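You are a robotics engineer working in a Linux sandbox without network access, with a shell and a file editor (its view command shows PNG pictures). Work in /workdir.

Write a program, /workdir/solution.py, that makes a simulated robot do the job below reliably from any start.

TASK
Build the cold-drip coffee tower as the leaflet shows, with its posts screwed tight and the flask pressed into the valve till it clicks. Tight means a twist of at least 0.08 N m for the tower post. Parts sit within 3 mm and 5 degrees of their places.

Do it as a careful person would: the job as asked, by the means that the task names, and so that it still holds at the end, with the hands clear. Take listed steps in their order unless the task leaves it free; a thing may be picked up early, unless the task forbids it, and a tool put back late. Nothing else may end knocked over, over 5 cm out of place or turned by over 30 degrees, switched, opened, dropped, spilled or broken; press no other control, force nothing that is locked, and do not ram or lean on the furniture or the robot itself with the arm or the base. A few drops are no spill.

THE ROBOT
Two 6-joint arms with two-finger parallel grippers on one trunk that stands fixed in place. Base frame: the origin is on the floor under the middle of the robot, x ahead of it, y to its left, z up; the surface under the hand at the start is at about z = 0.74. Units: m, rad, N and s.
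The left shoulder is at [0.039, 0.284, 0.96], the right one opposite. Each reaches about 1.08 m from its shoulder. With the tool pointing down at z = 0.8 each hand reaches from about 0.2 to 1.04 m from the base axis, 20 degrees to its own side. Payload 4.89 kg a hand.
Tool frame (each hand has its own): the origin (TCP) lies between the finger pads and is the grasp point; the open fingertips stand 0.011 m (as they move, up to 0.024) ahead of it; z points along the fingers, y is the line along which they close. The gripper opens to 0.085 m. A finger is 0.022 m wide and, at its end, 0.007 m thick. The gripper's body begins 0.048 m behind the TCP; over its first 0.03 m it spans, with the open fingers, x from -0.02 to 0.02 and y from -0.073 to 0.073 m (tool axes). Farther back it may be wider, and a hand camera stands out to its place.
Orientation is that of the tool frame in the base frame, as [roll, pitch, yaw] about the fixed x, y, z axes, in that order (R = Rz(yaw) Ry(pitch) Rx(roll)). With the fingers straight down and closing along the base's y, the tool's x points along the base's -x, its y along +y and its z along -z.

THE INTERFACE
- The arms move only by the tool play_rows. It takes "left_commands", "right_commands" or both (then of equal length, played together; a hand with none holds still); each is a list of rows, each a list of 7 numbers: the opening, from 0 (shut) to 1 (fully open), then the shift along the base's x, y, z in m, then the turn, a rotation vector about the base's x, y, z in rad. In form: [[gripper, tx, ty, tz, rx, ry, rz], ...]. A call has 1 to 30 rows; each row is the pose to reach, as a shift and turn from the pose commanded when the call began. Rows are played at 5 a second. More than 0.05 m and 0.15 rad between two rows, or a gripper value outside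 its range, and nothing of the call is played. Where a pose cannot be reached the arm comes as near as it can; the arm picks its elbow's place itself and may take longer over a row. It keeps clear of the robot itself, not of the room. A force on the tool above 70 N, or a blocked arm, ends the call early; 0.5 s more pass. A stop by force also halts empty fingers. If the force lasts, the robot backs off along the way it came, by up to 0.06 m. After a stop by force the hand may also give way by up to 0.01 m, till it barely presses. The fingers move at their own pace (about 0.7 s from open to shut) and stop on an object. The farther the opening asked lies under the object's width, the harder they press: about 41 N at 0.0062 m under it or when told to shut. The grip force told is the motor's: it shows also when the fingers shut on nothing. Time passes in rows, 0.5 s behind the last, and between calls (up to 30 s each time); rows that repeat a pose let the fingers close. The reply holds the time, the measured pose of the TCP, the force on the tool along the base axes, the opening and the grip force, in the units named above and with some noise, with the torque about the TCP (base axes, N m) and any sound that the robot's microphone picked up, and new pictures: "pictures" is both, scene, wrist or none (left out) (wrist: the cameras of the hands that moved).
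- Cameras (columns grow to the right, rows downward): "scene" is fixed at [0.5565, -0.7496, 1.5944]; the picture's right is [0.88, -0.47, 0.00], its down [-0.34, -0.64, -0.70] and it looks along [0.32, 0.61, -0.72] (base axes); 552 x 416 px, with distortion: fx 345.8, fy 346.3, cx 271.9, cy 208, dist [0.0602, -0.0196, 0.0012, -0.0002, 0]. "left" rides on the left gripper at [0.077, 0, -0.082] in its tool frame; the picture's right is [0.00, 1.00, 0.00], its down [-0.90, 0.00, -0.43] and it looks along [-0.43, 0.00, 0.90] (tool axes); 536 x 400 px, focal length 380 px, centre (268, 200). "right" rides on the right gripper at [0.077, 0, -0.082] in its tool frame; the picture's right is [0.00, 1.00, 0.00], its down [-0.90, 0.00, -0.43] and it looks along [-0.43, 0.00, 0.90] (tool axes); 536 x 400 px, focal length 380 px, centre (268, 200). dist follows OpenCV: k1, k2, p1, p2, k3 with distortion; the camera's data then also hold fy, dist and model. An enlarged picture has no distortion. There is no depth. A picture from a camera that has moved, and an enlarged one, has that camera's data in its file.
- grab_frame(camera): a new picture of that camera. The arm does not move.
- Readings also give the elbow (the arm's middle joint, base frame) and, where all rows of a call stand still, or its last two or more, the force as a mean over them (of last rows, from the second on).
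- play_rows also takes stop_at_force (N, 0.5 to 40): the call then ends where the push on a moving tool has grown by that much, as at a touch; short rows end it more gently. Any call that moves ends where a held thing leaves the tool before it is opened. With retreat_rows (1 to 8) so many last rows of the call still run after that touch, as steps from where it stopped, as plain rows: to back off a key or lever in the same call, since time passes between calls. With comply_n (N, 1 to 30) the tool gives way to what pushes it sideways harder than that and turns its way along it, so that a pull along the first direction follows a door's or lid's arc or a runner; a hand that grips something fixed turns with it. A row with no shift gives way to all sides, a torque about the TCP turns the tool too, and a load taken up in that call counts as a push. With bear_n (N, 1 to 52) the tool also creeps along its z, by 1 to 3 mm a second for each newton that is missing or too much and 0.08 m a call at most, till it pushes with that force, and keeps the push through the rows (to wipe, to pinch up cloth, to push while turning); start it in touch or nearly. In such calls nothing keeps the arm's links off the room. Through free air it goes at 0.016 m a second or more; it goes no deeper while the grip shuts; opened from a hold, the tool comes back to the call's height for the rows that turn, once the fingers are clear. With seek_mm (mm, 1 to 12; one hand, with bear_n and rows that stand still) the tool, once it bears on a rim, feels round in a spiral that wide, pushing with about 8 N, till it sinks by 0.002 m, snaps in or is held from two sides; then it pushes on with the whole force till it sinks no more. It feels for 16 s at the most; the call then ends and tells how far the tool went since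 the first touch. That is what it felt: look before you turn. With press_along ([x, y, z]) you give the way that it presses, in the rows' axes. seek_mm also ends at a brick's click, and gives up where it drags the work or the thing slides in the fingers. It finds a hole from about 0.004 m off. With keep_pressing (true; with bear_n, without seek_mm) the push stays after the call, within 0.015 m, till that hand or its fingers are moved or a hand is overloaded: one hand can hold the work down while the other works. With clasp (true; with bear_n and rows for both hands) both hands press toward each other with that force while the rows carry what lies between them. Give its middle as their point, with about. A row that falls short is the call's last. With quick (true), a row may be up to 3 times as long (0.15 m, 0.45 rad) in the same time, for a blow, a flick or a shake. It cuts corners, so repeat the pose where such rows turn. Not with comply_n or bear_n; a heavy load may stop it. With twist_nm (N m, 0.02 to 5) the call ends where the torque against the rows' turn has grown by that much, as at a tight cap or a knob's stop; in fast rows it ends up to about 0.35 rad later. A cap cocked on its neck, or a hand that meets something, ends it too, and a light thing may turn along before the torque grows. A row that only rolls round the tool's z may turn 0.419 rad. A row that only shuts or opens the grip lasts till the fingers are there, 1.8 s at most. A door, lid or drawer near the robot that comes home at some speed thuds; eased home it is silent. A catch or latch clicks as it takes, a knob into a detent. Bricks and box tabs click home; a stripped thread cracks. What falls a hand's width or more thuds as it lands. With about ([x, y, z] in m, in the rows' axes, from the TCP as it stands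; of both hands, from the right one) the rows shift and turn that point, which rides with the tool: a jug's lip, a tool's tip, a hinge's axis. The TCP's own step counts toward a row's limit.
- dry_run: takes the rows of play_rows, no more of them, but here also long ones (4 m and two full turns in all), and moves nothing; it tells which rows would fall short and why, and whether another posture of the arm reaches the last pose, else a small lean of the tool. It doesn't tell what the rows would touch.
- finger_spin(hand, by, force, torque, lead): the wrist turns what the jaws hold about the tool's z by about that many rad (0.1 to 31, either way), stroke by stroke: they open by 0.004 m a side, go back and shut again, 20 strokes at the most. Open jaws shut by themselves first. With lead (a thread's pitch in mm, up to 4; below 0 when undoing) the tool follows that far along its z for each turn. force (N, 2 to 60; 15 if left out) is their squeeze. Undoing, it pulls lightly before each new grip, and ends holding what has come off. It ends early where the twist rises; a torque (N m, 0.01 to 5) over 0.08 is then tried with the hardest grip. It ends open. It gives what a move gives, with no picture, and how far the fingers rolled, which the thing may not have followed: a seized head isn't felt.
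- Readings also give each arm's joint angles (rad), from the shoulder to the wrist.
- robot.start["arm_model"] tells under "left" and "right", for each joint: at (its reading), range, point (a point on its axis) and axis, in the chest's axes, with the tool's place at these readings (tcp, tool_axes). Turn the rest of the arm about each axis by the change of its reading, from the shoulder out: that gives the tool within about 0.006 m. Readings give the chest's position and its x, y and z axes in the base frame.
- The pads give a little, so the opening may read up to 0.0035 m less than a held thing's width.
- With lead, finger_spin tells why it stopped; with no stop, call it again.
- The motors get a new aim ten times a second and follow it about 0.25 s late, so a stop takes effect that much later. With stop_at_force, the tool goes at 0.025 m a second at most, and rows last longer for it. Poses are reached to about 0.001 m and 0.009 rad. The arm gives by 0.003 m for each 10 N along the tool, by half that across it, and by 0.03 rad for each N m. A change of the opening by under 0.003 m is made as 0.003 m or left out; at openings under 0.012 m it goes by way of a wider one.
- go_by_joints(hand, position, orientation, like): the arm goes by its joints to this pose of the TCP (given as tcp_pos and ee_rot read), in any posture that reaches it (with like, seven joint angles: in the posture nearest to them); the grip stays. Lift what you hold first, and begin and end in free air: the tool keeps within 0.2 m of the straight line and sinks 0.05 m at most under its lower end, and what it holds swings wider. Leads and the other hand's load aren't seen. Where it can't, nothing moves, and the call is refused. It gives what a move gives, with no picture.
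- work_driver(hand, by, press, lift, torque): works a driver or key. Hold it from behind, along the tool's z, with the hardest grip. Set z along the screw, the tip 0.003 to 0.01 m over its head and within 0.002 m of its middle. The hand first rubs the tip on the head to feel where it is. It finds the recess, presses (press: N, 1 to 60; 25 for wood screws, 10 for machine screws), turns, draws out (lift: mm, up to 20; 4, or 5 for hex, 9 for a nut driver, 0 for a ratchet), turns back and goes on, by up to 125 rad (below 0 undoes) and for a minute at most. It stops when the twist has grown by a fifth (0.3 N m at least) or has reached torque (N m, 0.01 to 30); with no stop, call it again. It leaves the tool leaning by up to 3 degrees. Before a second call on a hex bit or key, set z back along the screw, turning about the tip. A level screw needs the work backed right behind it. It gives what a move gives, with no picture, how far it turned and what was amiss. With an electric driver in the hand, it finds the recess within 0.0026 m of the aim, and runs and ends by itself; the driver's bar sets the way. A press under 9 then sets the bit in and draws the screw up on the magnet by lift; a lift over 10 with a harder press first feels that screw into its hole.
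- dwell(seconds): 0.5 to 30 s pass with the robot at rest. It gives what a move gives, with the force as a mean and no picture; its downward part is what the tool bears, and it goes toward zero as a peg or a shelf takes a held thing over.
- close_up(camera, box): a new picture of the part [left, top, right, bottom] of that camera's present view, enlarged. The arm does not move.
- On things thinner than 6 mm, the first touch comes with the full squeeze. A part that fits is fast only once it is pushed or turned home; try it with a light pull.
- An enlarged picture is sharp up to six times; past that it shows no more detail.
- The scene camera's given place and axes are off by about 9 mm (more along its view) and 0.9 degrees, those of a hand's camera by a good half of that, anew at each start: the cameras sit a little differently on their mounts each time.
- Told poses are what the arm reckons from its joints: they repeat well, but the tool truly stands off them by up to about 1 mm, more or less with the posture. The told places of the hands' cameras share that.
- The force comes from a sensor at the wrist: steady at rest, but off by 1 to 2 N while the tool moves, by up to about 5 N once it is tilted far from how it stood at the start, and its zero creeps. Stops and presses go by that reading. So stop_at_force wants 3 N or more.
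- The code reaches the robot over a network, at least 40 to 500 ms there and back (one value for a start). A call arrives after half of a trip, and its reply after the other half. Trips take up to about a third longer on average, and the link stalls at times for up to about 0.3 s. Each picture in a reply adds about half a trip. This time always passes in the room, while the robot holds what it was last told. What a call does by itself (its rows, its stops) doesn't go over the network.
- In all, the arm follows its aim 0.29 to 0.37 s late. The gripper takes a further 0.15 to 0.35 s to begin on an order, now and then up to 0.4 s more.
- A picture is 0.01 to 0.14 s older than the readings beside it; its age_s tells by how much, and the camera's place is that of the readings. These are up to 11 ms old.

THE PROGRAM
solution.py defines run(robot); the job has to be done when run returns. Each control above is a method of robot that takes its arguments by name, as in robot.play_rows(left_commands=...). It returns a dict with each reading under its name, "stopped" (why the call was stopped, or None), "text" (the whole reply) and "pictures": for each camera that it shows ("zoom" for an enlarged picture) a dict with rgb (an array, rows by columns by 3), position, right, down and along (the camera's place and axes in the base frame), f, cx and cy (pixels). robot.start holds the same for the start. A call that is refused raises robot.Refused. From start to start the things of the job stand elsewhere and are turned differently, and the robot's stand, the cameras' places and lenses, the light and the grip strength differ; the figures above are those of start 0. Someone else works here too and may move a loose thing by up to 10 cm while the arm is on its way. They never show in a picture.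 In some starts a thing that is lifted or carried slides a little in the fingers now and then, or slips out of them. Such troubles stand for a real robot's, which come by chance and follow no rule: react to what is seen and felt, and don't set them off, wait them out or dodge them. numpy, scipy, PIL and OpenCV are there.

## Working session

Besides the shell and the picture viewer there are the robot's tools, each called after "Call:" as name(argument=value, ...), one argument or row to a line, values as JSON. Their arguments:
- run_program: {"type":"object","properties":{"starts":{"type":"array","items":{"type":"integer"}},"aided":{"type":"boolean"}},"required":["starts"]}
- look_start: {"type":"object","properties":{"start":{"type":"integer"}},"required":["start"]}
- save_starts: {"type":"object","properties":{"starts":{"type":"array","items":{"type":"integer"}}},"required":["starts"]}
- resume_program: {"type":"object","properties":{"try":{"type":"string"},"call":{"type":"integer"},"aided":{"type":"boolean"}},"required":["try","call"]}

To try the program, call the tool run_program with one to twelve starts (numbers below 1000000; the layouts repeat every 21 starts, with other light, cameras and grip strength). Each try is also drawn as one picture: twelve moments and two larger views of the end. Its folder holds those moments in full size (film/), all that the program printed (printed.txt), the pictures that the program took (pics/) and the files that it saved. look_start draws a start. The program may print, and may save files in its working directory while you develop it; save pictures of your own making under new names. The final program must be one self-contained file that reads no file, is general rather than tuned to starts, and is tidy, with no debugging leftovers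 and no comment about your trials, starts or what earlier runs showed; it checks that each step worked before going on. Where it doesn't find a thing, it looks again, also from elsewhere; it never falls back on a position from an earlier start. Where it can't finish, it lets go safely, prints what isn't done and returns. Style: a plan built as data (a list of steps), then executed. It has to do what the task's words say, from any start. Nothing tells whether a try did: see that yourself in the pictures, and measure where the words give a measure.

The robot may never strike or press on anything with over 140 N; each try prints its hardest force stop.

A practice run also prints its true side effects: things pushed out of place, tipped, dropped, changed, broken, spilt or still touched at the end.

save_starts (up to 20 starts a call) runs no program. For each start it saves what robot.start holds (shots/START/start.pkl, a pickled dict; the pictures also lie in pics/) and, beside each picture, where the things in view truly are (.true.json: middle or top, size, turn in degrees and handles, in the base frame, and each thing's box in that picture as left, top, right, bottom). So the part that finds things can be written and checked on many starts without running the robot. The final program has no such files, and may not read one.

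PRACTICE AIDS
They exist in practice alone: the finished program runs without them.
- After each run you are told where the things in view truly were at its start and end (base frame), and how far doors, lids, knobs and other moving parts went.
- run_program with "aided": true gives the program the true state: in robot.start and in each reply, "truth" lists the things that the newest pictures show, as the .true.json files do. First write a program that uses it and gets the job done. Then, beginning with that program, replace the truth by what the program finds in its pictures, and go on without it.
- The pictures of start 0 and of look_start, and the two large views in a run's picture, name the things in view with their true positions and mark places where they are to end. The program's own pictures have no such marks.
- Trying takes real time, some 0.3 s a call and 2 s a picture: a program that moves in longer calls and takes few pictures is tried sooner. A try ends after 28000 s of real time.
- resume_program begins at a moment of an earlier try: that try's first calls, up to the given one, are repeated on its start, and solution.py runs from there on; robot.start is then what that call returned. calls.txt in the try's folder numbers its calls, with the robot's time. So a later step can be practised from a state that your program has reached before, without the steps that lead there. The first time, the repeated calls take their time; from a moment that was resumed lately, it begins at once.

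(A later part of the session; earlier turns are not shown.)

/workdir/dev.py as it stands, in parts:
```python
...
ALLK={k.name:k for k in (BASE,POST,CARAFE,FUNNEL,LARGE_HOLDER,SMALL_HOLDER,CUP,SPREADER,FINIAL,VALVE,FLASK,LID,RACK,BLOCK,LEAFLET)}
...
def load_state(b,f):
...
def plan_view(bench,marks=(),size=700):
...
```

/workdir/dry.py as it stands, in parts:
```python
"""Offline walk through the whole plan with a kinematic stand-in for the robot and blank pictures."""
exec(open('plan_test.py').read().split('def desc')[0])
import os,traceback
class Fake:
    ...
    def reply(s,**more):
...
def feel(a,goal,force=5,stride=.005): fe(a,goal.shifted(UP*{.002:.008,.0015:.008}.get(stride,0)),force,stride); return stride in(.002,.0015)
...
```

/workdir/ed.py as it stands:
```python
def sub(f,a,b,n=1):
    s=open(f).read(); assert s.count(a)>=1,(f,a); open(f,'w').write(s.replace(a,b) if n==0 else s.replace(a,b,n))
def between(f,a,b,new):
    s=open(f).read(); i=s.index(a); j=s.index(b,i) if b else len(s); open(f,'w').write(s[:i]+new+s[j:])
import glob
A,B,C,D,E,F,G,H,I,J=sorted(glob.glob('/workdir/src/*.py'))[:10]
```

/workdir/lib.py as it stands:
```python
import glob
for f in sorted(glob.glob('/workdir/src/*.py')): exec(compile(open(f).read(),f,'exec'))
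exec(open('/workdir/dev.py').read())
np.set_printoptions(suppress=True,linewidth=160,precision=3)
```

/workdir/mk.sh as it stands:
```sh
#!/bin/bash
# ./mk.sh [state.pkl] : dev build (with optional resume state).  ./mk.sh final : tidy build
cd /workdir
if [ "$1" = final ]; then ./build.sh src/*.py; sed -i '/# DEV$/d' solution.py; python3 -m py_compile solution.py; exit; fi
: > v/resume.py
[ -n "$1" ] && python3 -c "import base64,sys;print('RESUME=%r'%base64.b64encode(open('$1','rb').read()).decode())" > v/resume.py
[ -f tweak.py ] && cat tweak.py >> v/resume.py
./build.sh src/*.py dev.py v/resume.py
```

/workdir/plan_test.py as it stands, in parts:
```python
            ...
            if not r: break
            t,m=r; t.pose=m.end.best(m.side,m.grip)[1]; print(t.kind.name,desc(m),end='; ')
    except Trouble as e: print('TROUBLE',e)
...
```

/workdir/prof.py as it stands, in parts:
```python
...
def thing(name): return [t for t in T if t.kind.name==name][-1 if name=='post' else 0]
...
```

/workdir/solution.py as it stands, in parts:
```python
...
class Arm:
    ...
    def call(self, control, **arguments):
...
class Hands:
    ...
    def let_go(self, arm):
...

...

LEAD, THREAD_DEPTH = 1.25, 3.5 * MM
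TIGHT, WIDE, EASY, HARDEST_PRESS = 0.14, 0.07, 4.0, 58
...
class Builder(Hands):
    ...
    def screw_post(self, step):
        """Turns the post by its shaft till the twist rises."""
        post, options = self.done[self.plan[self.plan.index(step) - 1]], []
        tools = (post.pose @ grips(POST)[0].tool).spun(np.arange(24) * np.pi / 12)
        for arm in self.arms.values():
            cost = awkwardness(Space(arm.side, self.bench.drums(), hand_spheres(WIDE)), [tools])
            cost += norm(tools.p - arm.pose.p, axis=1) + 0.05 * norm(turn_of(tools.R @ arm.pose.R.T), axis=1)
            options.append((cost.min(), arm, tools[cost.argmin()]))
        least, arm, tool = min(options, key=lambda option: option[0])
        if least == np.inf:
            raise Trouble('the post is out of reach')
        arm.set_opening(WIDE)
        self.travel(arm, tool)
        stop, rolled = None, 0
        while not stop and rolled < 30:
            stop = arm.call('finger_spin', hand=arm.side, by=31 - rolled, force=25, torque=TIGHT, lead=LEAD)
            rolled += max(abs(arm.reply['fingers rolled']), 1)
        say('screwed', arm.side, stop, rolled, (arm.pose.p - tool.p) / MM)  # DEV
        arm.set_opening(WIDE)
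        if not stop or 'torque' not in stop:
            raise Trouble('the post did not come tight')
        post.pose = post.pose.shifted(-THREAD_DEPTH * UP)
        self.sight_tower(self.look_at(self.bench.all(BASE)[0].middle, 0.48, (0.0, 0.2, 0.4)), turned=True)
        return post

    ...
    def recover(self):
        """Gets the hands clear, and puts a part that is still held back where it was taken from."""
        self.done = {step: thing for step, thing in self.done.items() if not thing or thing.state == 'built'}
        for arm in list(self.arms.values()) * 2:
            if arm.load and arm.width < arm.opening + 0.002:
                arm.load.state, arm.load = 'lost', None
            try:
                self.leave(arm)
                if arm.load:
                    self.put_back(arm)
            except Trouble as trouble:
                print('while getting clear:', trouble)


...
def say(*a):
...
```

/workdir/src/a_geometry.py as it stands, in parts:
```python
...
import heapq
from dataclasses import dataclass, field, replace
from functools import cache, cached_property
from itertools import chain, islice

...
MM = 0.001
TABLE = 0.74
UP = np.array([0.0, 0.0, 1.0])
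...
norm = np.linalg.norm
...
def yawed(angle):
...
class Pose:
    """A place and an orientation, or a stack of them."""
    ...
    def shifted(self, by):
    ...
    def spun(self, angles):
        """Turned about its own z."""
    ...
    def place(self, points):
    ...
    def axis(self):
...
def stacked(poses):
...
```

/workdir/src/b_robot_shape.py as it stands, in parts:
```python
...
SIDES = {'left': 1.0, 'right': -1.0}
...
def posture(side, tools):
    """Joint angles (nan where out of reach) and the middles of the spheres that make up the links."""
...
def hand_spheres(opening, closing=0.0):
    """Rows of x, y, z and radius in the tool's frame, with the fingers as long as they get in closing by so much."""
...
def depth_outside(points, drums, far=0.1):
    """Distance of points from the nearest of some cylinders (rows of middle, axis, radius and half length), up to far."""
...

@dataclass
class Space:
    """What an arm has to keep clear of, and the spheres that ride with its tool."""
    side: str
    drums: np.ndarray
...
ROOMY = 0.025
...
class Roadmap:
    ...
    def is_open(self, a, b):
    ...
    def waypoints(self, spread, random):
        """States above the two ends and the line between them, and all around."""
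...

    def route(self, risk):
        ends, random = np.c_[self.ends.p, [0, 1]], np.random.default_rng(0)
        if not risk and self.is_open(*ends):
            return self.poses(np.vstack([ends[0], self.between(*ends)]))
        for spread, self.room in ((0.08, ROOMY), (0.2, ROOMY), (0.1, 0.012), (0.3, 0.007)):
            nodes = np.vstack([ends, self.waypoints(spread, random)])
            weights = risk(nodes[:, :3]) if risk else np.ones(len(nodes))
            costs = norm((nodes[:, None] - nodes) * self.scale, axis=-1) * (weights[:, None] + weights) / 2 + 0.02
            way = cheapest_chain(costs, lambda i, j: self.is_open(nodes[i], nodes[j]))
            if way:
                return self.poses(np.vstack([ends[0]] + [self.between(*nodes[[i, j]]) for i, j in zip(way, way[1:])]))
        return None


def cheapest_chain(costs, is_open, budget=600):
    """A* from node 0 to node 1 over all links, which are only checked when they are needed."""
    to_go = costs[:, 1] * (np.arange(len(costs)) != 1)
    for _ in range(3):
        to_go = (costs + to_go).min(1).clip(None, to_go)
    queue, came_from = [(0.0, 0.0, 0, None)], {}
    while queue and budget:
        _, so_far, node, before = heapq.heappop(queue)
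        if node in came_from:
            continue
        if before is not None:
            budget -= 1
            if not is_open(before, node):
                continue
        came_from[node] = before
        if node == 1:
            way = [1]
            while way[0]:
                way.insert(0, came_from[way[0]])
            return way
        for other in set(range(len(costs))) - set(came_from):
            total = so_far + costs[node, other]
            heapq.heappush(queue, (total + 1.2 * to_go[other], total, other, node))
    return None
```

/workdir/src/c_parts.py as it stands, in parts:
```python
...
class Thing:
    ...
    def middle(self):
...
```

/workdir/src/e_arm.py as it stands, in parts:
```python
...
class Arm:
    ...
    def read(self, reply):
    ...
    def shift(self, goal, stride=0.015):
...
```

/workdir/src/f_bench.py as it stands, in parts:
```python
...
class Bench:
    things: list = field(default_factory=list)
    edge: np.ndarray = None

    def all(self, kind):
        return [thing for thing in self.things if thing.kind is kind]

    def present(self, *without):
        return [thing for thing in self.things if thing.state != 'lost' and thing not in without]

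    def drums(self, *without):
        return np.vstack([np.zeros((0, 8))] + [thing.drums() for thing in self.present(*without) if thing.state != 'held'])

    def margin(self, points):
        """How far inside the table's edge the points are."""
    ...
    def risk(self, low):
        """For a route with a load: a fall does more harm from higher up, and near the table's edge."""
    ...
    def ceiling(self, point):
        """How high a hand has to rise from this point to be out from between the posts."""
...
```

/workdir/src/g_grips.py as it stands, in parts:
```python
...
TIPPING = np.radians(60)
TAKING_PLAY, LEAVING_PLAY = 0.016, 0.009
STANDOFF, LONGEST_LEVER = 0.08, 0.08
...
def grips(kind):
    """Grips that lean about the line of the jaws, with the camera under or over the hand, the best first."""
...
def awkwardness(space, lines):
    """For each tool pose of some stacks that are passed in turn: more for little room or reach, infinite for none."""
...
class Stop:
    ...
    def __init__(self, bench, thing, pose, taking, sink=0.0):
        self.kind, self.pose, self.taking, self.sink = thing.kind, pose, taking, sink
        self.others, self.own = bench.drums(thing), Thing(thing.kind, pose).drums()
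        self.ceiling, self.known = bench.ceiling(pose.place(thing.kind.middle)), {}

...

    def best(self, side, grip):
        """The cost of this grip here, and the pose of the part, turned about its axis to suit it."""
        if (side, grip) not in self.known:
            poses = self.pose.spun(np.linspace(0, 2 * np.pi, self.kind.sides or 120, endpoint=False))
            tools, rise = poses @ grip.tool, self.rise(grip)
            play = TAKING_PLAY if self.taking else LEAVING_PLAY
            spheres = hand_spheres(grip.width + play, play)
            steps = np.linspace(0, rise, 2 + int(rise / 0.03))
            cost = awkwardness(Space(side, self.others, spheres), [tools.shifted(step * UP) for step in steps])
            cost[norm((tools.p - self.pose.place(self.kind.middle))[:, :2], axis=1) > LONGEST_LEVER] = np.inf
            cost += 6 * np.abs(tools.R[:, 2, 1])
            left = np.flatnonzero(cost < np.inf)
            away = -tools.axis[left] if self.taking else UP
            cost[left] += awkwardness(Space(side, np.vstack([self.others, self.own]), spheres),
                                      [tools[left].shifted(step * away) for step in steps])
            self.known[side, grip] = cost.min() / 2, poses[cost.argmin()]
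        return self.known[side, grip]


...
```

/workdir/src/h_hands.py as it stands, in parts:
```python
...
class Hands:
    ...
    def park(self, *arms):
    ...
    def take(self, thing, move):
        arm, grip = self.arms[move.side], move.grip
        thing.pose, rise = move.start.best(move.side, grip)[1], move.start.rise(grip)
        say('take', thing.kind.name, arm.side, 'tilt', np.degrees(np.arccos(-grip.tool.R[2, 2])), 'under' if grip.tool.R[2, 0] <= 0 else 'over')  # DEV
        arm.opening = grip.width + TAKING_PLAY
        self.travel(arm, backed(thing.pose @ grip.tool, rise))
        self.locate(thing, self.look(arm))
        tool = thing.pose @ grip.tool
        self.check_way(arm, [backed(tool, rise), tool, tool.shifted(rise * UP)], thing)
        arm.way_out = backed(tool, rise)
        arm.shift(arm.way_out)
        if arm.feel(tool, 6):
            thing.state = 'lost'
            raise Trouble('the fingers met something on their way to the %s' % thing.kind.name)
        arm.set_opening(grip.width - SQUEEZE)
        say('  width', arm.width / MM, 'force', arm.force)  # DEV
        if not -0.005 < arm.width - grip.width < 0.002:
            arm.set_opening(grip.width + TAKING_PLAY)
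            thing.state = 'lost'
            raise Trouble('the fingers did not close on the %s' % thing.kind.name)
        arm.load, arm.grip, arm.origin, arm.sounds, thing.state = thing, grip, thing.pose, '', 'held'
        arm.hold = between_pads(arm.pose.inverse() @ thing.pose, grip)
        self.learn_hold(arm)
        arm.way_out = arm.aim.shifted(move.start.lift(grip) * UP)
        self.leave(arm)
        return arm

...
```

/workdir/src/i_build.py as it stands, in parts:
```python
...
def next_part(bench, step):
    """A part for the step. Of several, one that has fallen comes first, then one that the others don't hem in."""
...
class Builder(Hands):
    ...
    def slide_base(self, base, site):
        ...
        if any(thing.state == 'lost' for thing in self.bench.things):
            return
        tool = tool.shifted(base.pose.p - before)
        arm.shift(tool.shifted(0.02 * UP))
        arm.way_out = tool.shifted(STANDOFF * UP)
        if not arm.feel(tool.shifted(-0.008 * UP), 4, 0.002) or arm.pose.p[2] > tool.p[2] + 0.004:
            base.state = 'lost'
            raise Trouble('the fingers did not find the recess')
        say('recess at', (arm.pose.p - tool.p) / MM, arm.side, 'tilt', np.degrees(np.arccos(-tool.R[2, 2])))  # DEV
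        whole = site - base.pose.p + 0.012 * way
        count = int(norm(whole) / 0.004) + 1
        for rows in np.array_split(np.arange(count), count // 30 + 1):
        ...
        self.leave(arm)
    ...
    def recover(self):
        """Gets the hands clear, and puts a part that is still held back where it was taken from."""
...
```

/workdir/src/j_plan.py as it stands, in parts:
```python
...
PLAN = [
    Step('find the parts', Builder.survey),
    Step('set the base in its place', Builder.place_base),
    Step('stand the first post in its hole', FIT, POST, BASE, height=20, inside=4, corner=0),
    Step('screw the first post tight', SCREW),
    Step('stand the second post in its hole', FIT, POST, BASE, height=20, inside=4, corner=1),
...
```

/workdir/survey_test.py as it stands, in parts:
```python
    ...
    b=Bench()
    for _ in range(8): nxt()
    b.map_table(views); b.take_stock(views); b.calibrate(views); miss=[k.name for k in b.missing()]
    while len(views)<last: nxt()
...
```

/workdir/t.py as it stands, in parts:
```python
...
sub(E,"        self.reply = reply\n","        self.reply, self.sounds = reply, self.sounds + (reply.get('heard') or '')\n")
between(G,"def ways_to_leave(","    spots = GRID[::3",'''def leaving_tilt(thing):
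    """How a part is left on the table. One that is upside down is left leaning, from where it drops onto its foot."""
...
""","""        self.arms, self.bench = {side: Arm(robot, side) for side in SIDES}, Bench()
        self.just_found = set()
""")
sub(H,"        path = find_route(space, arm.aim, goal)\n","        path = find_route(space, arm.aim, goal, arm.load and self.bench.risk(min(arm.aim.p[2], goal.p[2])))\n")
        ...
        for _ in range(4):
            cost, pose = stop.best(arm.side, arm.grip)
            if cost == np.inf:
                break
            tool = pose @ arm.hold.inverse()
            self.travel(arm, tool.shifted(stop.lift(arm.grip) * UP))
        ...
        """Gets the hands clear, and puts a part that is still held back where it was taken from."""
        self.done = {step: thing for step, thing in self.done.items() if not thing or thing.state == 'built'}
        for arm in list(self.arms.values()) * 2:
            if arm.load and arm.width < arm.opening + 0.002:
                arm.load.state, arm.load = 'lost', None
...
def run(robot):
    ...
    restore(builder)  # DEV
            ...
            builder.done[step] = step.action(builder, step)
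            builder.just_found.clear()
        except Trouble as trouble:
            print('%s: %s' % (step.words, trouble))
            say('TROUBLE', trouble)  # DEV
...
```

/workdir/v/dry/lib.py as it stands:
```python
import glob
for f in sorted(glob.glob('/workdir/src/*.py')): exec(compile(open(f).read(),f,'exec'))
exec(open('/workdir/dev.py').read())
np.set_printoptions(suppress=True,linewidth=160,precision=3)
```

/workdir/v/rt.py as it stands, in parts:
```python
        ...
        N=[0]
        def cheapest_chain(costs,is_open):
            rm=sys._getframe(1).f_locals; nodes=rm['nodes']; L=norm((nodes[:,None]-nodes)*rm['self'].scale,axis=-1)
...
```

```bash
cd /workdir; export OMP_NUM_THREADS=1 OPENBLAS_NUM_THREADS=1; python3 - <<'E'
exec(open('ed.py').read())
between(B,"    def route(self, risk):","def cheapest_chain",'''    def chain(self, states, risk, longest):
        """The states along the cheapest way from the first to the second by links up to that long, if there is one."""
        weights = risk(states[:, :3]) if risk else np.ones(len(states))
        lengths = norm((states[:, None] - states) * self.scale, axis=-1)
        costs = np.where(lengths < longest, lengths * (weights[:, None] + weights) / 2 + 0.02, np.inf)
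        way = cheapest_chain(costs, lambda i, j: self.is_open(states[i], states[j]))
        return [states[0], *chain(*(self.between(states[i], states[j]) for i, j in zip(way, way[1:])))] if way else []

    def route(self, risk):
        """Finds a way by short links, and then cuts its corners."""
        ends, random = np.c_[self.ends.p, [0, 1]], np.random.default_rng(0)
        if not risk and self.is_open(*ends):
            return self.poses(np.vstack([ends[0], self.between(*ends)]))
        for spread, self.room in ((0.08, ROOMY), (0.2, ROOMY), (0.1, 0.012), (0.3, 0.007)):
            way = self.chain(np.vstack([ends, self.waypoints(spread, random)]), risk, 0.25)
            if way:
                return self.poses(np.array(self.chain(np.vstack([ends, *way[3:-3:3]]), risk, np.inf) or way))
        return None


''')
sub(B,"def chain(self, states","def way_through(self, states"); sub(B,"self.chain(","self.way_through(",0)
sub(B,"budget=600","budget=1200")
sub(B,"    for _ in range(3):\n        to_go","    for _ in range(8):\n        to_go")
sub(B,"        for other in set(range(len(costs))) - set(came_from):","        for other in set(np.flatnonzero(costs[node] + to_go < np.inf)) - set(came_from):")
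between(G,"    def best(self, side, grip):","def leaving_tilt",'''    def options(self, side, grip):
        """The part's poses here as it is turned about its axis, with this grip's cost and the wrist's roll for each."""
        if (side, grip) not in self.known:
            poses = self.pose.spun(np.linspace(0, 2 * np.pi, self.kind.sides or 120, endpoint=False))
            tools, rise = poses @ grip.tool, self.rise(grip)
            play = TAKING_PLAY if self.taking else LEAVING_PLAY
            spheres = hand_spheres(grip.width + play, play)
            steps = np.linspace(0, rise, 2 + int(rise / 0.03))
            cost = awkwardness(Space(side, self.others, spheres), [tools.shifted(step * UP) for step in steps])
            cost[norm((tools.p - self.pose.place(self.kind.middle))[:, :2], axis=1) > LONGEST_LEVER] = np.inf
            cost += 6 * np.abs(tools.R[:, 2, 1])
            left = np.flatnonzero(cost < np.inf)
            away = -tools.axis[left] if self.taking else UP
            cost[left] += awkwardness(Space(side, np.vstack([self.others, self.own]), spheres),
                                      [tools[left].shifted(step * away) for step in steps])
            self.known[side, grip] = poses, cost / 2, wrist_roll(side, tools)
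        return self.known[side, grip]


@dataclass
class Move:
    """The part's pose at the start is turned about its axis to suit the grip."""
    side: str
    grip: Grip
    pose: Pose
    start: Stop
    end: Stop
    cost: float


def wrist_roll(side, tools):
    return np.nan_to_num(posture(side, tools)[0][:, 5])


def rolling_cost(angles):
    return 0.03 * np.abs(angles) + 0.3 * np.maximum(np.abs(angles) - 2, 0)


def plan_move(start, end):
    """The best arm and grip for taking a part from one stop to the other, or None."""
    best, least = None, np.inf
    for grip, side in product(grips(start.kind), SIDES):
        cost = grip.cost + start.shunned[side, grip]
        if cost < least and cost + end.options(side, grip)[1].min() < least:
            (poses, taking, rolls), (_, leaving, later_rolls) = start.options(side, grip), end.options(side, grip)
            costs = cost + taking + (leaving + rolling_cost(rolls[:, None] - later_rolls)).min(1)
            if costs.min() < least:
                best, least = Move(side, grip, poses[costs.argmin()], start, end, costs.min()), costs.min()
    return best


''')
sub(G,"        self.ceiling, self.known = bench.ceiling(pose.place(thing.kind.middle)), {}","        self.ceiling, self.shunned, self.known = bench.ceiling(pose.place(thing.kind.middle)), bench.shunned, {}")
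sub(F,"    edge: np.ndarray = None\n","    edge: np.ndarray = None\n    shunned: Counter = field(default_factory=Counter)\n")
sub(F,"@dataclass\nclass Bench:\n","@dataclass\nclass Bench:\n    \"\"\"The things, the table's edge, and how often each arm and grip has led to trouble in the present step.\"\"\"\n")
sub(A,"from dataclasses","from collections import Counter\nfrom dataclasses"); sub(A,"chain, islice","chain, islice, product")
sub(H,"        thing.pose, rise = move.start.best(move.side, grip)[1], move.start.rise(grip)\n","        thing.pose, rise, self.last_grip = move.pose, move.start.rise(grip), (move.side, grip)\n")
sub(H,"        self.just_found = set()\n","        self.just_found, self.last_grip = set(), None\n")
sub(H,"""            cost, pose = stop.best(arm.side, arm.grip)
            if cost == np.inf:
                break
""","""            poses, costs, rolls = stop.options(arm.side, arm.grip)
            if costs.min() == np.inf:
                break
            pose = poses[np.argmin(costs + rolling_cost(rolls - wrist_roll(arm.side, stacked([arm.aim]))))]
""")
sub(I,"        self.done = {step: thing for step, thing in self.done.items() if not thing or thing.state == 'built'}\n","        self.done = {step: thing for step, thing in self.done.items() if not thing or thing.state == 'built'}\n        self.bench.shunned[self.last_grip] += 0.7\n")
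sub(J,"            builder.just_found.clear()\n","            builder.just_found.clear()\n            builder.bench.shunned.clear()\n")
sub('plan_test.py',"t.pose=m.end.best(m.side,m.grip)[1];","o=m.end.options(m.side,m.grip); t.pose=o[0][o[1].argmin()];")
sub(I,"np.degrees(np.arccos(-tool.R[2, 2])))  # DEV","np.degrees(np.pi - tool.tilt))  # DEV")
E
(timeout 570 python3 dry.py 0 1 2 3 4 5 6 7 8 9 > v/dry_a.txt 2>&1 &  timeout 570 python3 dry.py 19 13 10 11 12 14 15 16 17 18 > v/dry_b.txt 2>&1; wait); cat v/dry_a.txt v/dry_b.txt | cut -c1-400
```

```text
== 0
   car r0u, pos l12o, pos l12o, pos l12o, car r0u, fun r0u, lar l25u, cup r0u, spr r0u, sma l0u, fin r25o, fin r12o, fin l12o, val r12o, fla r25o, lid r25o | sim 644 cpu 35 slack 0.04
== 1
   spr l0u, pos l25o, pos l25o, pos l12o, car r0u, fun r0u, lar l25u, cup r0u, spr l0u, sma l0u, fin r0u, fin r12o, fin r25o, val l55u, fla r25o, lid r25o | sim 655 cpu 37 slack 0.10
== 2
   fin r0u, pos l25o, pos l25o, pos l25o, car r0u, fun r0u, lar l25u, cup r0u, spr r0u, sma l0u, fin r0u, fin r25o, fin l12o, val r12o, fla r65u, lid r25o | sim 659 cpu 41 slack 0.01
== 3
   car r0u, val r12o, pos l25o, pos l12o, pos l12o, car r0u, fun r0u, lar l25u, cup r0u, spr l12o, sma l0u, fin r12o, fin l0u, fin l12o, val l12o, fla r45o, lid r25o | sim 727 cpu 50 slack 0.01
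== 4
   fun l0u, pos l25o, pos l25o, pos l25o, car r0u, fun l0u, lar l25u, cup r0u, spr r0u, sma l0u, fin r25o, fin r12o, fin r12o, val r12o, fla r25u, lid r25o | sim 656 cpu 38 slack 0.01
== 5
   fin r0u, fin l0u, pos l25o, pos l12o, pos l0u, car r0u, fun r0u, lar l25u, cup r0u, spr r0u, sma l0u, fin r12o, fin r25o, fin l0u, val r12o, fla r25o, lid r25o | sim 681 cpu 49 slack 0.18
== 6
   fin r0u, pos l25o, pos l25o, pos l12o, car l0u, fun r0u, lar l25u, cup r0u, spr r12o, sma l0u, fin r25o, fin l12o, fin l12o, val r0u, fla r25o, lid r25o | sim 668 cpu 38 slack 0.08
== 7
   lar l0u, pos l25o, pos l12o, pos l12o, car r0u, fun r0u, lar l25u, cup r0u, spr r0u, sma l0u, fin r0u, fin r12o, fin r25o, val r12o, fla r25o, lid r25o | sim 638 cpu 36 slack 0.23
== 8
   spr r0u, fin l0u, pos l12o, pos l12o, pos l12o, car r0u, fun r0u, lar l25u, cup r0u, spr r0u, sma l0u, fin r25o, fin r12o, fin l0u, val r12o, fla l25o, lid r25o | sim 704 cpu 45 slack 0.08
== 9
   fun r0u, fin l0u, lid r0u, pos l25o, pos l25o, pos l25o, car r0u, fun r0u, lar l25u, cup r0u, spr r12o, sma l0u, fin l12o, fin r12o, fin l12o, val r12o, fla l65u, lid r25o | sim 735 cpu 55 slack 0.03
== 19
   val l0u, pos l35o, pos l25o, pos l12o, car l0u, fun r0u, lar l25u, cup r0u, spr l35o, sma l0u, fin r25o, fin r12o, fin r0u, val l0u, fla r55o, lid r25o | sim 653 cpu 42 slack 0.07
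== 13
   car l0u, pos l25o, pos l25o, pos l12o, car l0u, fun r0u, lar r25u, cup r0u, spr r0u, sma l0u, fin r12o, fin r0u, fin r12o, val r0u, fla r25o, lid r25o | sim 649 cpu 35 slack 0.06
== 10
   fin r0u, pos l25o, pos l12o, pos l25o, car r0u, fun r0u, lar l25u, cup r0u, spr r0u, sma l0u, fin r12o, fin r0u, fin r12o, val l12o, fla r25o, lid r25o | sim 662 cpu 39 slack 0.22
== 11
   fin r0u, pos l25o, pos l25o, pos l25o, car r0u, fun r0u, lar l25u, cup r0u, spr r0u, sma l0u, fin r0u, fin r0u, fin r25o, val r12o, fla r25o, lid r25o | sim 656 cpu 42 slack 0.06
== 12
   car l0u, pos l12o, pos l12o, pos l25o, car l0u, fun r0u, lar l25u, cup r12u, spr r12o, sma l0u, fin r12o, fin r0u, fin r12o, val r12o, fla r25o, lid r25o | sim 668 cpu 31 slack 0.05
== 14
   car l0u, fun r0u, fin l0u, pos l12o, pos l12o, pos l12o, car l0u, fun r0u, lar l25u, cup r0u, spr r12o, sma l0u, fin l25o, fin r12o, fin l12o, val r0u, fla r25o, lid r25o | sim 742 cpu 50 slack 0.35
== 15
   pos l25o, pos l25o, pos l12o, car r65u, fun r0u, lar l25u, cup r0u, spr r35o, sma l0u, fin r0u, fin r12o, fin l0u, val r0u, fla r25o, lid r12o | sim 635 cpu 34 slack 0.32
== 16
   fin r0u, pos l45o, pos l25o, pos l25o, car r0u, fun r0u, lar l25u, cup r0u, spr l0u, sma l0u, fin r0u, fin r25o, fin r25o, val r0u, fla r55o, lid r12o | sim 672 cpu 39 slack 0.06
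== 17
   pos l12o, pos l12o, pos l0u, car r0u, fun l0u, lar l25u, cup r0u, spr r0u, sma l0u, fin r25o, fin l12o, fin l12o, val r12o, fla r25o, lid l25o | sim 618 cpu 33 slack 0.32
== 18
   pos l45o, pos l35o, pos l25o, car r0u, fun r0u, lar l25u, cup r0u, spr r0u, sma l0u, fin r0u, fin r25o, fin r12o, val r12o, fla r25o, lid r25o | sim 606 cpu 34 slack 0.03
```

```bash
cd /workdir; export OMP_NUM_THREADS=1 OPENBLAS_NUM_THREADS=1; cat > dry_fall.py <<'E'
"""dry_fall.py KIND N [seed]: the part lies fallen at N random places; can the step be done?"""
import sys
args=sys.argv[1:]; sys.argv=sys.argv[:1]
exec(open('dry.py').read().split('for S in map')[0])
def search(s,t,v):
    if t.pose.tilt>0.01 and abs(t.pose.tilt-TIPPING)<0.05: t.pose=Pose(np.r_[t.middle[:2],TABLE])
    t.state='loose'; return True
Bench.search=search; Bench.review=lambda *a:None; verify=lambda *a:None
rng=np.random.default_rng(int(args[2]) if len(args)>2 else 0)
for name in args[0].split(','):
  kind=ALLK[name]; print(name,'stances',[int(np.degrees(s.tilt).round()) for s in kind.stances])
  for trial in range(int(args[1])):
    S=rng.choice([2,5]); k=rng.choice([i for i,s in enumerate(PLAN) if s.part is kind])
    f=sorted(glob.glob('runs/023_start%d/state%02d_*.pkl'%(S,k)))[0]
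    R=Fake(pickle.load(open('shots/%d/start.pkl'%S,'rb'))); R.o={}; OUT=[]; t0=time.process_time()
    b=Builder(R,PLAN); load_state(b,f)
    for arm in b.arms.values(): arm.shift(Pose(np.r_[arm.pose.p[:2],1.2],arm.pose.R),0.04)
    b.park(*b.arms.values())
    t=next_part(b.bench,PLAN[k]); fallen=[s for s in kind.stances if s.tilt>0.01]
    for _ in range(1000):
        st=fallen[rng.integers(len(fallen))]; c=np.array([*rng.uniform([0.58,-0.35],[1.0,0.45]),0]); pose=Pose(c,yawed(rng.uniform(0,6.28)))@st.shifted(-st.place(kind.middle)*[1,1,0])
        if depth_outside(pose.place(kind.points),b.bench.drums(t)).min()>0.002 and b.bench.margin(pose.place(kind.points)).min()>0: break
    t.pose=pose; gap=depth_outside(pose.place(kind.points),b.bench.drums(t)).min(); im=plan_view(b.bench); res=''
    for a in range(3):
        try: PLAN[k].action(b,PLAN[k]); res+=' OK'; break
        except Trouble as e:
            res+=' ['+str(e)[:40]+']'; b.recover()
    print('  S%d k%d'%(S,k),c[:2].round(2),'tilt %d gap %d'%(np.degrees(pose.tilt),gap/MM),','.join(o.split()[-1] for o in OUT),res,'cpu %.0f'%(time.process_time()-t0),flush=True)
    if not res.endswith('OK'): cv2.imwrite('v/fall_%s_%d.png'%(name[:3],trial),im[...,::-1])
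E
rm -f v/fall_*; (timeout 570 python3 dry_fall.py post,finial,valve,lid 8 > v/dry_a.txt 2>&1 &  timeout 570 python3 dry_fall.py carafe,cup,spreader,funnel,flask 6 > v/dry_b.txt 2>&1; wait); cat v/dry_a.txt v/dry_b.txt | cut -c1-220
```

```text
post stances [90]
  S5 k4 [0.89 0.08] tilt 89 gap 33 l55o  OK cpu 3
  S2 k6 [ 0.97 -0.06] tilt 89 gap 70   [no grip takes the post to its place] [no grip takes the post to its place] [no grip takes the post to its place] cpu 9
  S2 k2 [ 0.95 -0.17] tilt 89 gap 21   [no grip takes the post to its place] [no grip takes the post to its place] [no grip takes the post to its place] cpu 8
  S2 k2 [ 0.98 -0.06] tilt 89 gap 100 r55o  OK cpu 2
/workdir/src/e_arm.py:29: UserWarning: Gimbal lock detected. Setting third angle to zero since it is not possible to uniquely determine all angles.
  self.read(getattr(self.robot, control)(**arguments))
  S5 k4 [ 0.79 -0.01] tilt 89 gap 4 l90u  OK cpu 3
  S2 k6 [0.98 0.02] tilt 89 gap 33   [no grip takes the post to its place] [no grip takes the post to its place] [no grip takes the post to its place] cpu 13
  S2 k4 [0.99 0.42] tilt 89 gap 9 l55o  OK cpu 4
  S5 k6 [ 0.84 -0.33] tilt 89 gap 2 r55o  OK cpu 4
finial stances [0, 90]
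  S2 k14 [0.61 0.32] tilt 90 gap 100 r55o  OK cpu 1
  S5 k15 [0.76 0.42] tilt 90 gap 64 l90u  OK cpu 1
  S5 k14 [0.68 0.36] tilt 90 gap 100 l55o  OK cpu 1
  S2 k14 [0.7  0.12] tilt 90 gap 31 l90u  OK cpu 1
  S5 k16 [ 0.82 -0.12] tilt 90 gap 16   [no grip takes the finial to its place] [no grip takes the finial to its place] [no grip takes the finial to its place] cpu 45
  S2 k16 [0.84 0.42] tilt 90 gap 100 l90u  OK cpu 1
  S2 k15 [0.83 0.33] tilt 90 gap 83 l55o  OK cpu 1
  S5 k15 [ 0.96 -0.32] tilt 90 gap 84 r55o  OK cpu 1
valve stances [180, 0, 73, 90]
  S5 k17 [ 0.93 -0.34] tilt 72 gap 100 r75u  OK cpu 1
  S2 k17 [ 0.85 -0.13] tilt 179 gap 70   [no grip takes the valve to its place] [no grip takes the valve to its place] [no grip takes the valve to its place] cpu 94
  S5 k17 [0.63 0.34] tilt 90 gap 100 r45o  OK cpu 1
  S2 k17 [0.95 0.06] tilt 90 gap 57   [no grip takes the valve to its place] [no grip takes the valve to its place] [no grip takes the valve to its place] cpu 41
  S5 k17 [ 0.71 -0.2 ] tilt 90 gap 68 r55o  OK cpu 1
  S2 k17 [0.86 0.42] tilt 90 gap 100 l45o  OK cpu 1
  S5 k17 [ 0.94 -0.15] tilt 90 gap 53 r55o  OK cpu 1
  S2 k17 [ 0.88 -0.22] tilt 90 gap 14 r75u  OK cpu 1
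lid stances [180, 0]
  S5 k19 [0.82 0.11] tilt 179 gap 40   [no grip takes the lid to its place] [no grip takes the lid to its place] [no grip takes the lid to its place] cpu 102
  S5 k19 [0.8  0.07] tilt 179 gap 9   [no grip takes the lid to its place] [no grip takes the lid to its place] [no grip takes the lid to its place] cpu 95
  S5 k19 [ 0.82 -0.34] tilt 179 gap 31 r115u  OK cpu 1
  S5 k19 [0.99 0.12] tilt 179 gap 95   [no grip takes the lid to its place] [no grip takes the lid to its place] [no grip takes the lid to its place] cpu 99
  S5 k19 [ 0.86 -0.19] tilt 179 gap 100 r115u,r115u,r115u  [no clear way for the right arm] [no clear way for the right arm] [no clear way for the right arm] cpu 3
  S2 k19 [0.83 0.42] tilt 179 gap 100 l115u  OK cpu 1
carafe stances [102, 180, 0, 90]
  S5 k8 [0.96 0.14] tilt 101 gap 42 l75u  OK cpu 2
  S5 k8 [0.97 0.3 ] tilt 179 gap 25   [no grip takes the carafe to its place] [no grip takes the carafe to its place] [no grip takes the carafe to its place] cpu 4
  S5 k8 [0.59 0.23] tilt 179 gap 17   [no grip takes the carafe to its place] [no grip takes the carafe to its place] [no grip takes the carafe to its place] cpu 6
  S5 k8 [ 0.84 -0.04] tilt 179 gap 5   [no grip takes the carafe to its place] [no grip takes the carafe to its place] [no grip takes the carafe to its place] cpu 4
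  S5 k8 [ 0.97 -0.06] tilt 179 gap 62   [no grip takes the carafe to its place] [no grip takes the carafe to its place] [no grip takes the carafe to its place] cpu 3
  S2 k8 [ 0.82 -0.11] tilt 101 gap 21 l65u  OK cpu 2
cup stances [180, 0, 66, 90]
  S5 k11 [ 0.98 -0.06] tilt 179 gap 56 l125u,l0u  OK cpu 7
  S5 k11 [0.97 0.  ] tilt 66 gap 40 l35o  OK cpu 2
  S2 k11 [0.76 0.15] tilt 66 gap 26 r12o  OK cpu 1
  S5 k11 [0.77 0.26] tilt 90 gap 14 l75u  OK cpu 1
  S2 k11 [ 0.91 -0.02] tilt 66 gap 28 l25o  OK cpu 1
/workdir/src/e_arm.py:29: UserWarning: Gimbal lock detected. Setting third angle to zero since it is not possible to uniquely determine all angles.
  self.read(getattr(self.robot, control)(**arguments))
  S5 k11 [ 0.97 -0.26] tilt 90 gap 54 r90u  OK cpu 1
spreader stances [114, 0]
  S5 k12 [ 0.99 -0.34] tilt 114 gap 33 r90u  OK cpu 1
  S5 k12 [0.99 0.42] tilt 114 gap 95 l90u  OK cpu 1
  S5 k12 [0.95 0.31] tilt 114 gap 2   [no grip takes the spreader to its place] [no grip takes the spreader to its place] [no grip takes the spreader to its place] cpu 40
  S5 k12 [0.68 0.29] tilt 114 gap 100 l90u  OK cpu 1
  S5 k12 [0.81 0.  ] tilt 114 gap 18   [no grip takes the spreader to its place] [no grip takes the spreader to its place] [no grip takes the spreader to its place] cpu 43
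  S2 k12 [0.6  0.24] tilt 114 gap 85 l90u  OK cpu 1
funnel stances [180, 0]
  S5 k9 [ 0.88 -0.34] tilt 179 gap 52 r115u,r0u  OK cpu 8
  S2 k9 [0.8  0.39] tilt 179 gap 41 l115u,l0u  OK cpu 5
  S2 k9 [0.99 0.1 ] tilt 179 gap 37   [no grip takes the funnel to its place] [no grip takes the funnel to its place] [no grip takes the funnel to its place] cpu 61
  S5 k9 [0.68 0.36] tilt 179 gap 5   [no grip takes the funnel to its place] [no grip takes the funnel to its place] [no grip takes the funnel to its place] cpu 53
  S2 k9 [ 0.98 -0.05] tilt 179 gap 92   [no grip takes the funnel to its place] [no grip takes the funnel to its place] [no grip takes the funnel to its place] cpu 64
  S2 k9 [0.83 0.33] tilt 179 gap 51 l115u,l0u  OK cpu 7
flask stances [65, 83, 101]
  S5 k18 [ 0.96 -0.32] tilt 83 gap 59 r45o  OK cpu 1
  S5 k18 [ 0.93 -0.34] tilt 83 gap 76 r65u  OK cpu 1
  S2 k18 [ 0.85 -0.13] tilt 65 gap 48 l35o  OK cpu 1
  S5 k18 [0.63 0.34] tilt 101 gap 100 r45o  OK cpu 1
  S2 k18 [0.95 0.06] tilt 101 gap 20   [no grip takes the flask to its place] [no grip takes the flask to its place] [no grip takes the flask to its place] cpu 87
  S5 k18 [ 0.71 -0.2 ] tilt 101 gap 52 l45o  OK cpu 1
```

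```bash
cd /workdir; export OMP_NUM_THREADS=1 OPENBLAS_NUM_THREADS=1; cat survey_test.py; (timeout 570 python3 survey_test.py runs/023_start{0,1,2,3} > v/dry_a.txt 2>&1 &  timeout 570 python3 survey_test.py runs/023_start{4,5,6,7} > v/dry_b.txt 2>&1; wait); cat v/dry_a.txt v/dry_b.txt | cut -c1-260
```

```text
exec(open('lib.py').read())
import sys,resource
STATE['quiet']=True
for d in sys.argv[1:]:
    t0=time.process_time(); arms={s:FakeArm(s) for s in SIDES}; views=[]; truth={}
    last=int(open('runs/%s/log.txt'%d).read().split('\n')[1].split()[0].split('/')[1]) if 'mounts' in open('runs/%s/log.txt'%d).read().split('\n')[1] else 20
    def nxt():
        k=pickle.load(open('runs/%s/view%03d.pkl'%(d,len(views)+1),'rb')); a=arms[k['side']]; a.pose=Pose(k['tcp'],k['R']); a.width=k['width']; views.append(View(a,k['pic']))
        for x in k['truth'] or []: truth[x['name'],round(x['centre'][0],2),round(x['centre'][1],2)]=x
    b=Bench()
    for _ in range(8): nxt()
    b.map_table(views); b.take_stock(views); b.calibrate(views); miss=[k.name for k in b.missing()]
    while len(views)<last: nxt()
    if miss: b.take_stock(views)
    b.calibrate(views); b.refit(views); b.calibrate(views); b.map_table(views)
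    T=true_things(truth.values()); print(d,'missing',miss,[k.name for k in b.missing()],'cpu',round(time.process_time()-t0),'MB',resource.getrusage(0).ru_maxrss//1024)
    out=[]
    for t in b.things:
        c=[u for u in T if u.kind is t.kind]
        if c:
            u=min(c,key=lambda u:norm(u.middle-t.middle)); e=(t.middle-u.middle)/MM
            if norm(e)>2.5 or t.kind is FLASK: out.append('%s %s tilt %.1f/%.1f'%(t.kind.name,e.round(1),np.degrees(t.pose.tilt),np.degrees(u.pose.tilt)))
    print('   ',*out,sep='; ')
Traceback (most recent call last):
  File "/workdir/survey_test.py", line 6, in <module>
    last=int(open('runs/%s/log.txt'%d).read().split('\n')[1].split()[0].split('/')[1]) if 'mounts' in open('runs/%s/log.txt'%d).read().split('\n')[1] else 20
                                                                                                      ~~~~^^^^^^^^^^^^^^^^^^^^^
FileNotFoundError: [Errno 2] No such file or directory: 'runs/runs/023_start0/log.txt'
Traceback (most recent call last):
  File "/workdir/survey_test.py", line 6, in <module>
    last=int(open('runs/%s/log.txt'%d).read().split('\n')[1].split()[0].split('/')[1]) if 'mounts' in open('runs/%s/log.txt'%d).read().split('\n')[1] else 20
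                                                                                                      ~~~~^^^^^^^^^^^^^^^^^^^^^
FileNotFoundError: [Errno 2] No such file or directory: 'runs/runs/023_start4/log.txt'
```

```bash
cd /workdir; export OMP_NUM_THREADS=1 OPENBLAS_NUM_THREADS=1; (timeout 570 python3 survey_test.py 023_start{0,1,2,3} > v/dry_a.txt 2>&1 &  timeout 570 python3 survey_test.py 023_start{4,5,6,7} > v/dry_b.txt 2>&1; wait); cat v/dry_a.txt v/dry_b.txt | cut -c1-260
```

```text
023_start0 missing [] [] cpu 35 MB 273
   ; flask [-0.5  0.5  0.8] tilt 65.0/65.7
023_start1 missing [] [] cpu 29 MB 284
   ; flask [0.9 0.2 0. ] tilt 0.0/0.0
023_start2 missing [] [] cpu 28 MB 284
   ; flask [1.6 2.3 0.8] tilt 65.0/65.9
023_start3 missing [] [] cpu 25 MB 284
   ; flask [ 0.5  0.  -0.7] tilt 83.0/83.3
023_start4 missing [] [] cpu 29 MB 281
   ; flask [ 0.4 -0.3  0.8] tilt 65.0/65.8
023_start5 missing [] [] cpu 31 MB 281
   ; flask [-0.5 -0.3 -0. ] tilt 0.0/0.0
023_start6 missing [] [] cpu 26 MB 292
   ; flask [-0.5 -0.3  0.8] tilt 65.0/66.0
023_start7 missing [] [] cpu 24 MB 292
   ; flask [0.6 0.3 0. ] tilt 0.0/0.0
```

```bash
cd /workdir; python3 - <<'E'
exec(open('ed.py').read())
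sub(I,"""        stop, rolled = None, 0
        while not stop and rolled < 30:
            stop = arm.call('finger_spin', hand=arm.side, by=31 - rolled, force=25, torque=TIGHT, lead=LEAD)
            rolled += max(abs(arm.reply['fingers rolled']), 1)
""","""        stop, stops, rolled = None, 0, 0
        while rolled < 30 and stops < (1 if rolled > FEWEST_RADIANS else 3):
            stop = arm.call('finger_spin', hand=arm.side, by=31 - rolled, force=25, torque=TIGHT, lead=LEAD)
            stops, rolled = stops + bool(stop), rolled + max(abs(arm.reply['fingers rolled']), 1)
""")
sub(I,'"""Turns the post by its shaft till the twist rises."""','"""Turns the post by its shaft till the twist rises. A rise before the thread has run in is tried again."""')
sub(I,"LEAD, THREAD_DEPTH = 1.25, 3.5 * MM","LEAD, THREAD_DEPTH, FEWEST_RADIANS = 1.25, 3.5 * MM, 15")
open(I,'a').write('''
    def give_up(self):
        """Lowers a part that is still held till it touches, lets go of it, and moves the hands clear."""
        for arm in self.arms.values():
            with suppress(Trouble):
                if arm.load:
                    arm.way_out = arm.aim
                    arm.feel(arm.aim.shifted((TABLE - arm.pose.p[2]) * UP), 3.5)
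                    self.let_go(arm)
            with suppress(Trouble):
                self.park(arm)
''')
sub(A,"from dataclasses","from contextlib import suppress\nfrom dataclasses")
between(J,"        except Trouble as trouble:",None,'''        except (Trouble, ValueError, LookupError) as trouble:
            print('%s: %s' % (step.words, trouble))
            say('TROUBLE', trouble, '' if isinstance(trouble, Trouble) else __import__('traceback').format_exc())  # DEV
            builder.recover()
    undone = [step.words for step in PLAN if step not in builder.done]
    if undone:
        builder.give_up()
        print('not done:', '; '.join(undone))
''')
E
./mk.sh; export OMP_NUM_THREADS=1; python3 dry.py 3; rm -rf v/src_024; cp -r src v/src_024; python3 -m pyflakes solution.py 2>&1 | head
```

```text
== 3
   car r0u, val r12o, pos l25o, pos l12o, pos l12o, car r0u, fun r0u, lar l25u, cup r0u, spr l12o, sma l0u, fin r12o, fin l0u, fin l12o, val l12o, fla r45o, lid r25o | sim 727 cpu 35 slack 0.01
python3.13: No module named pyflakes
```

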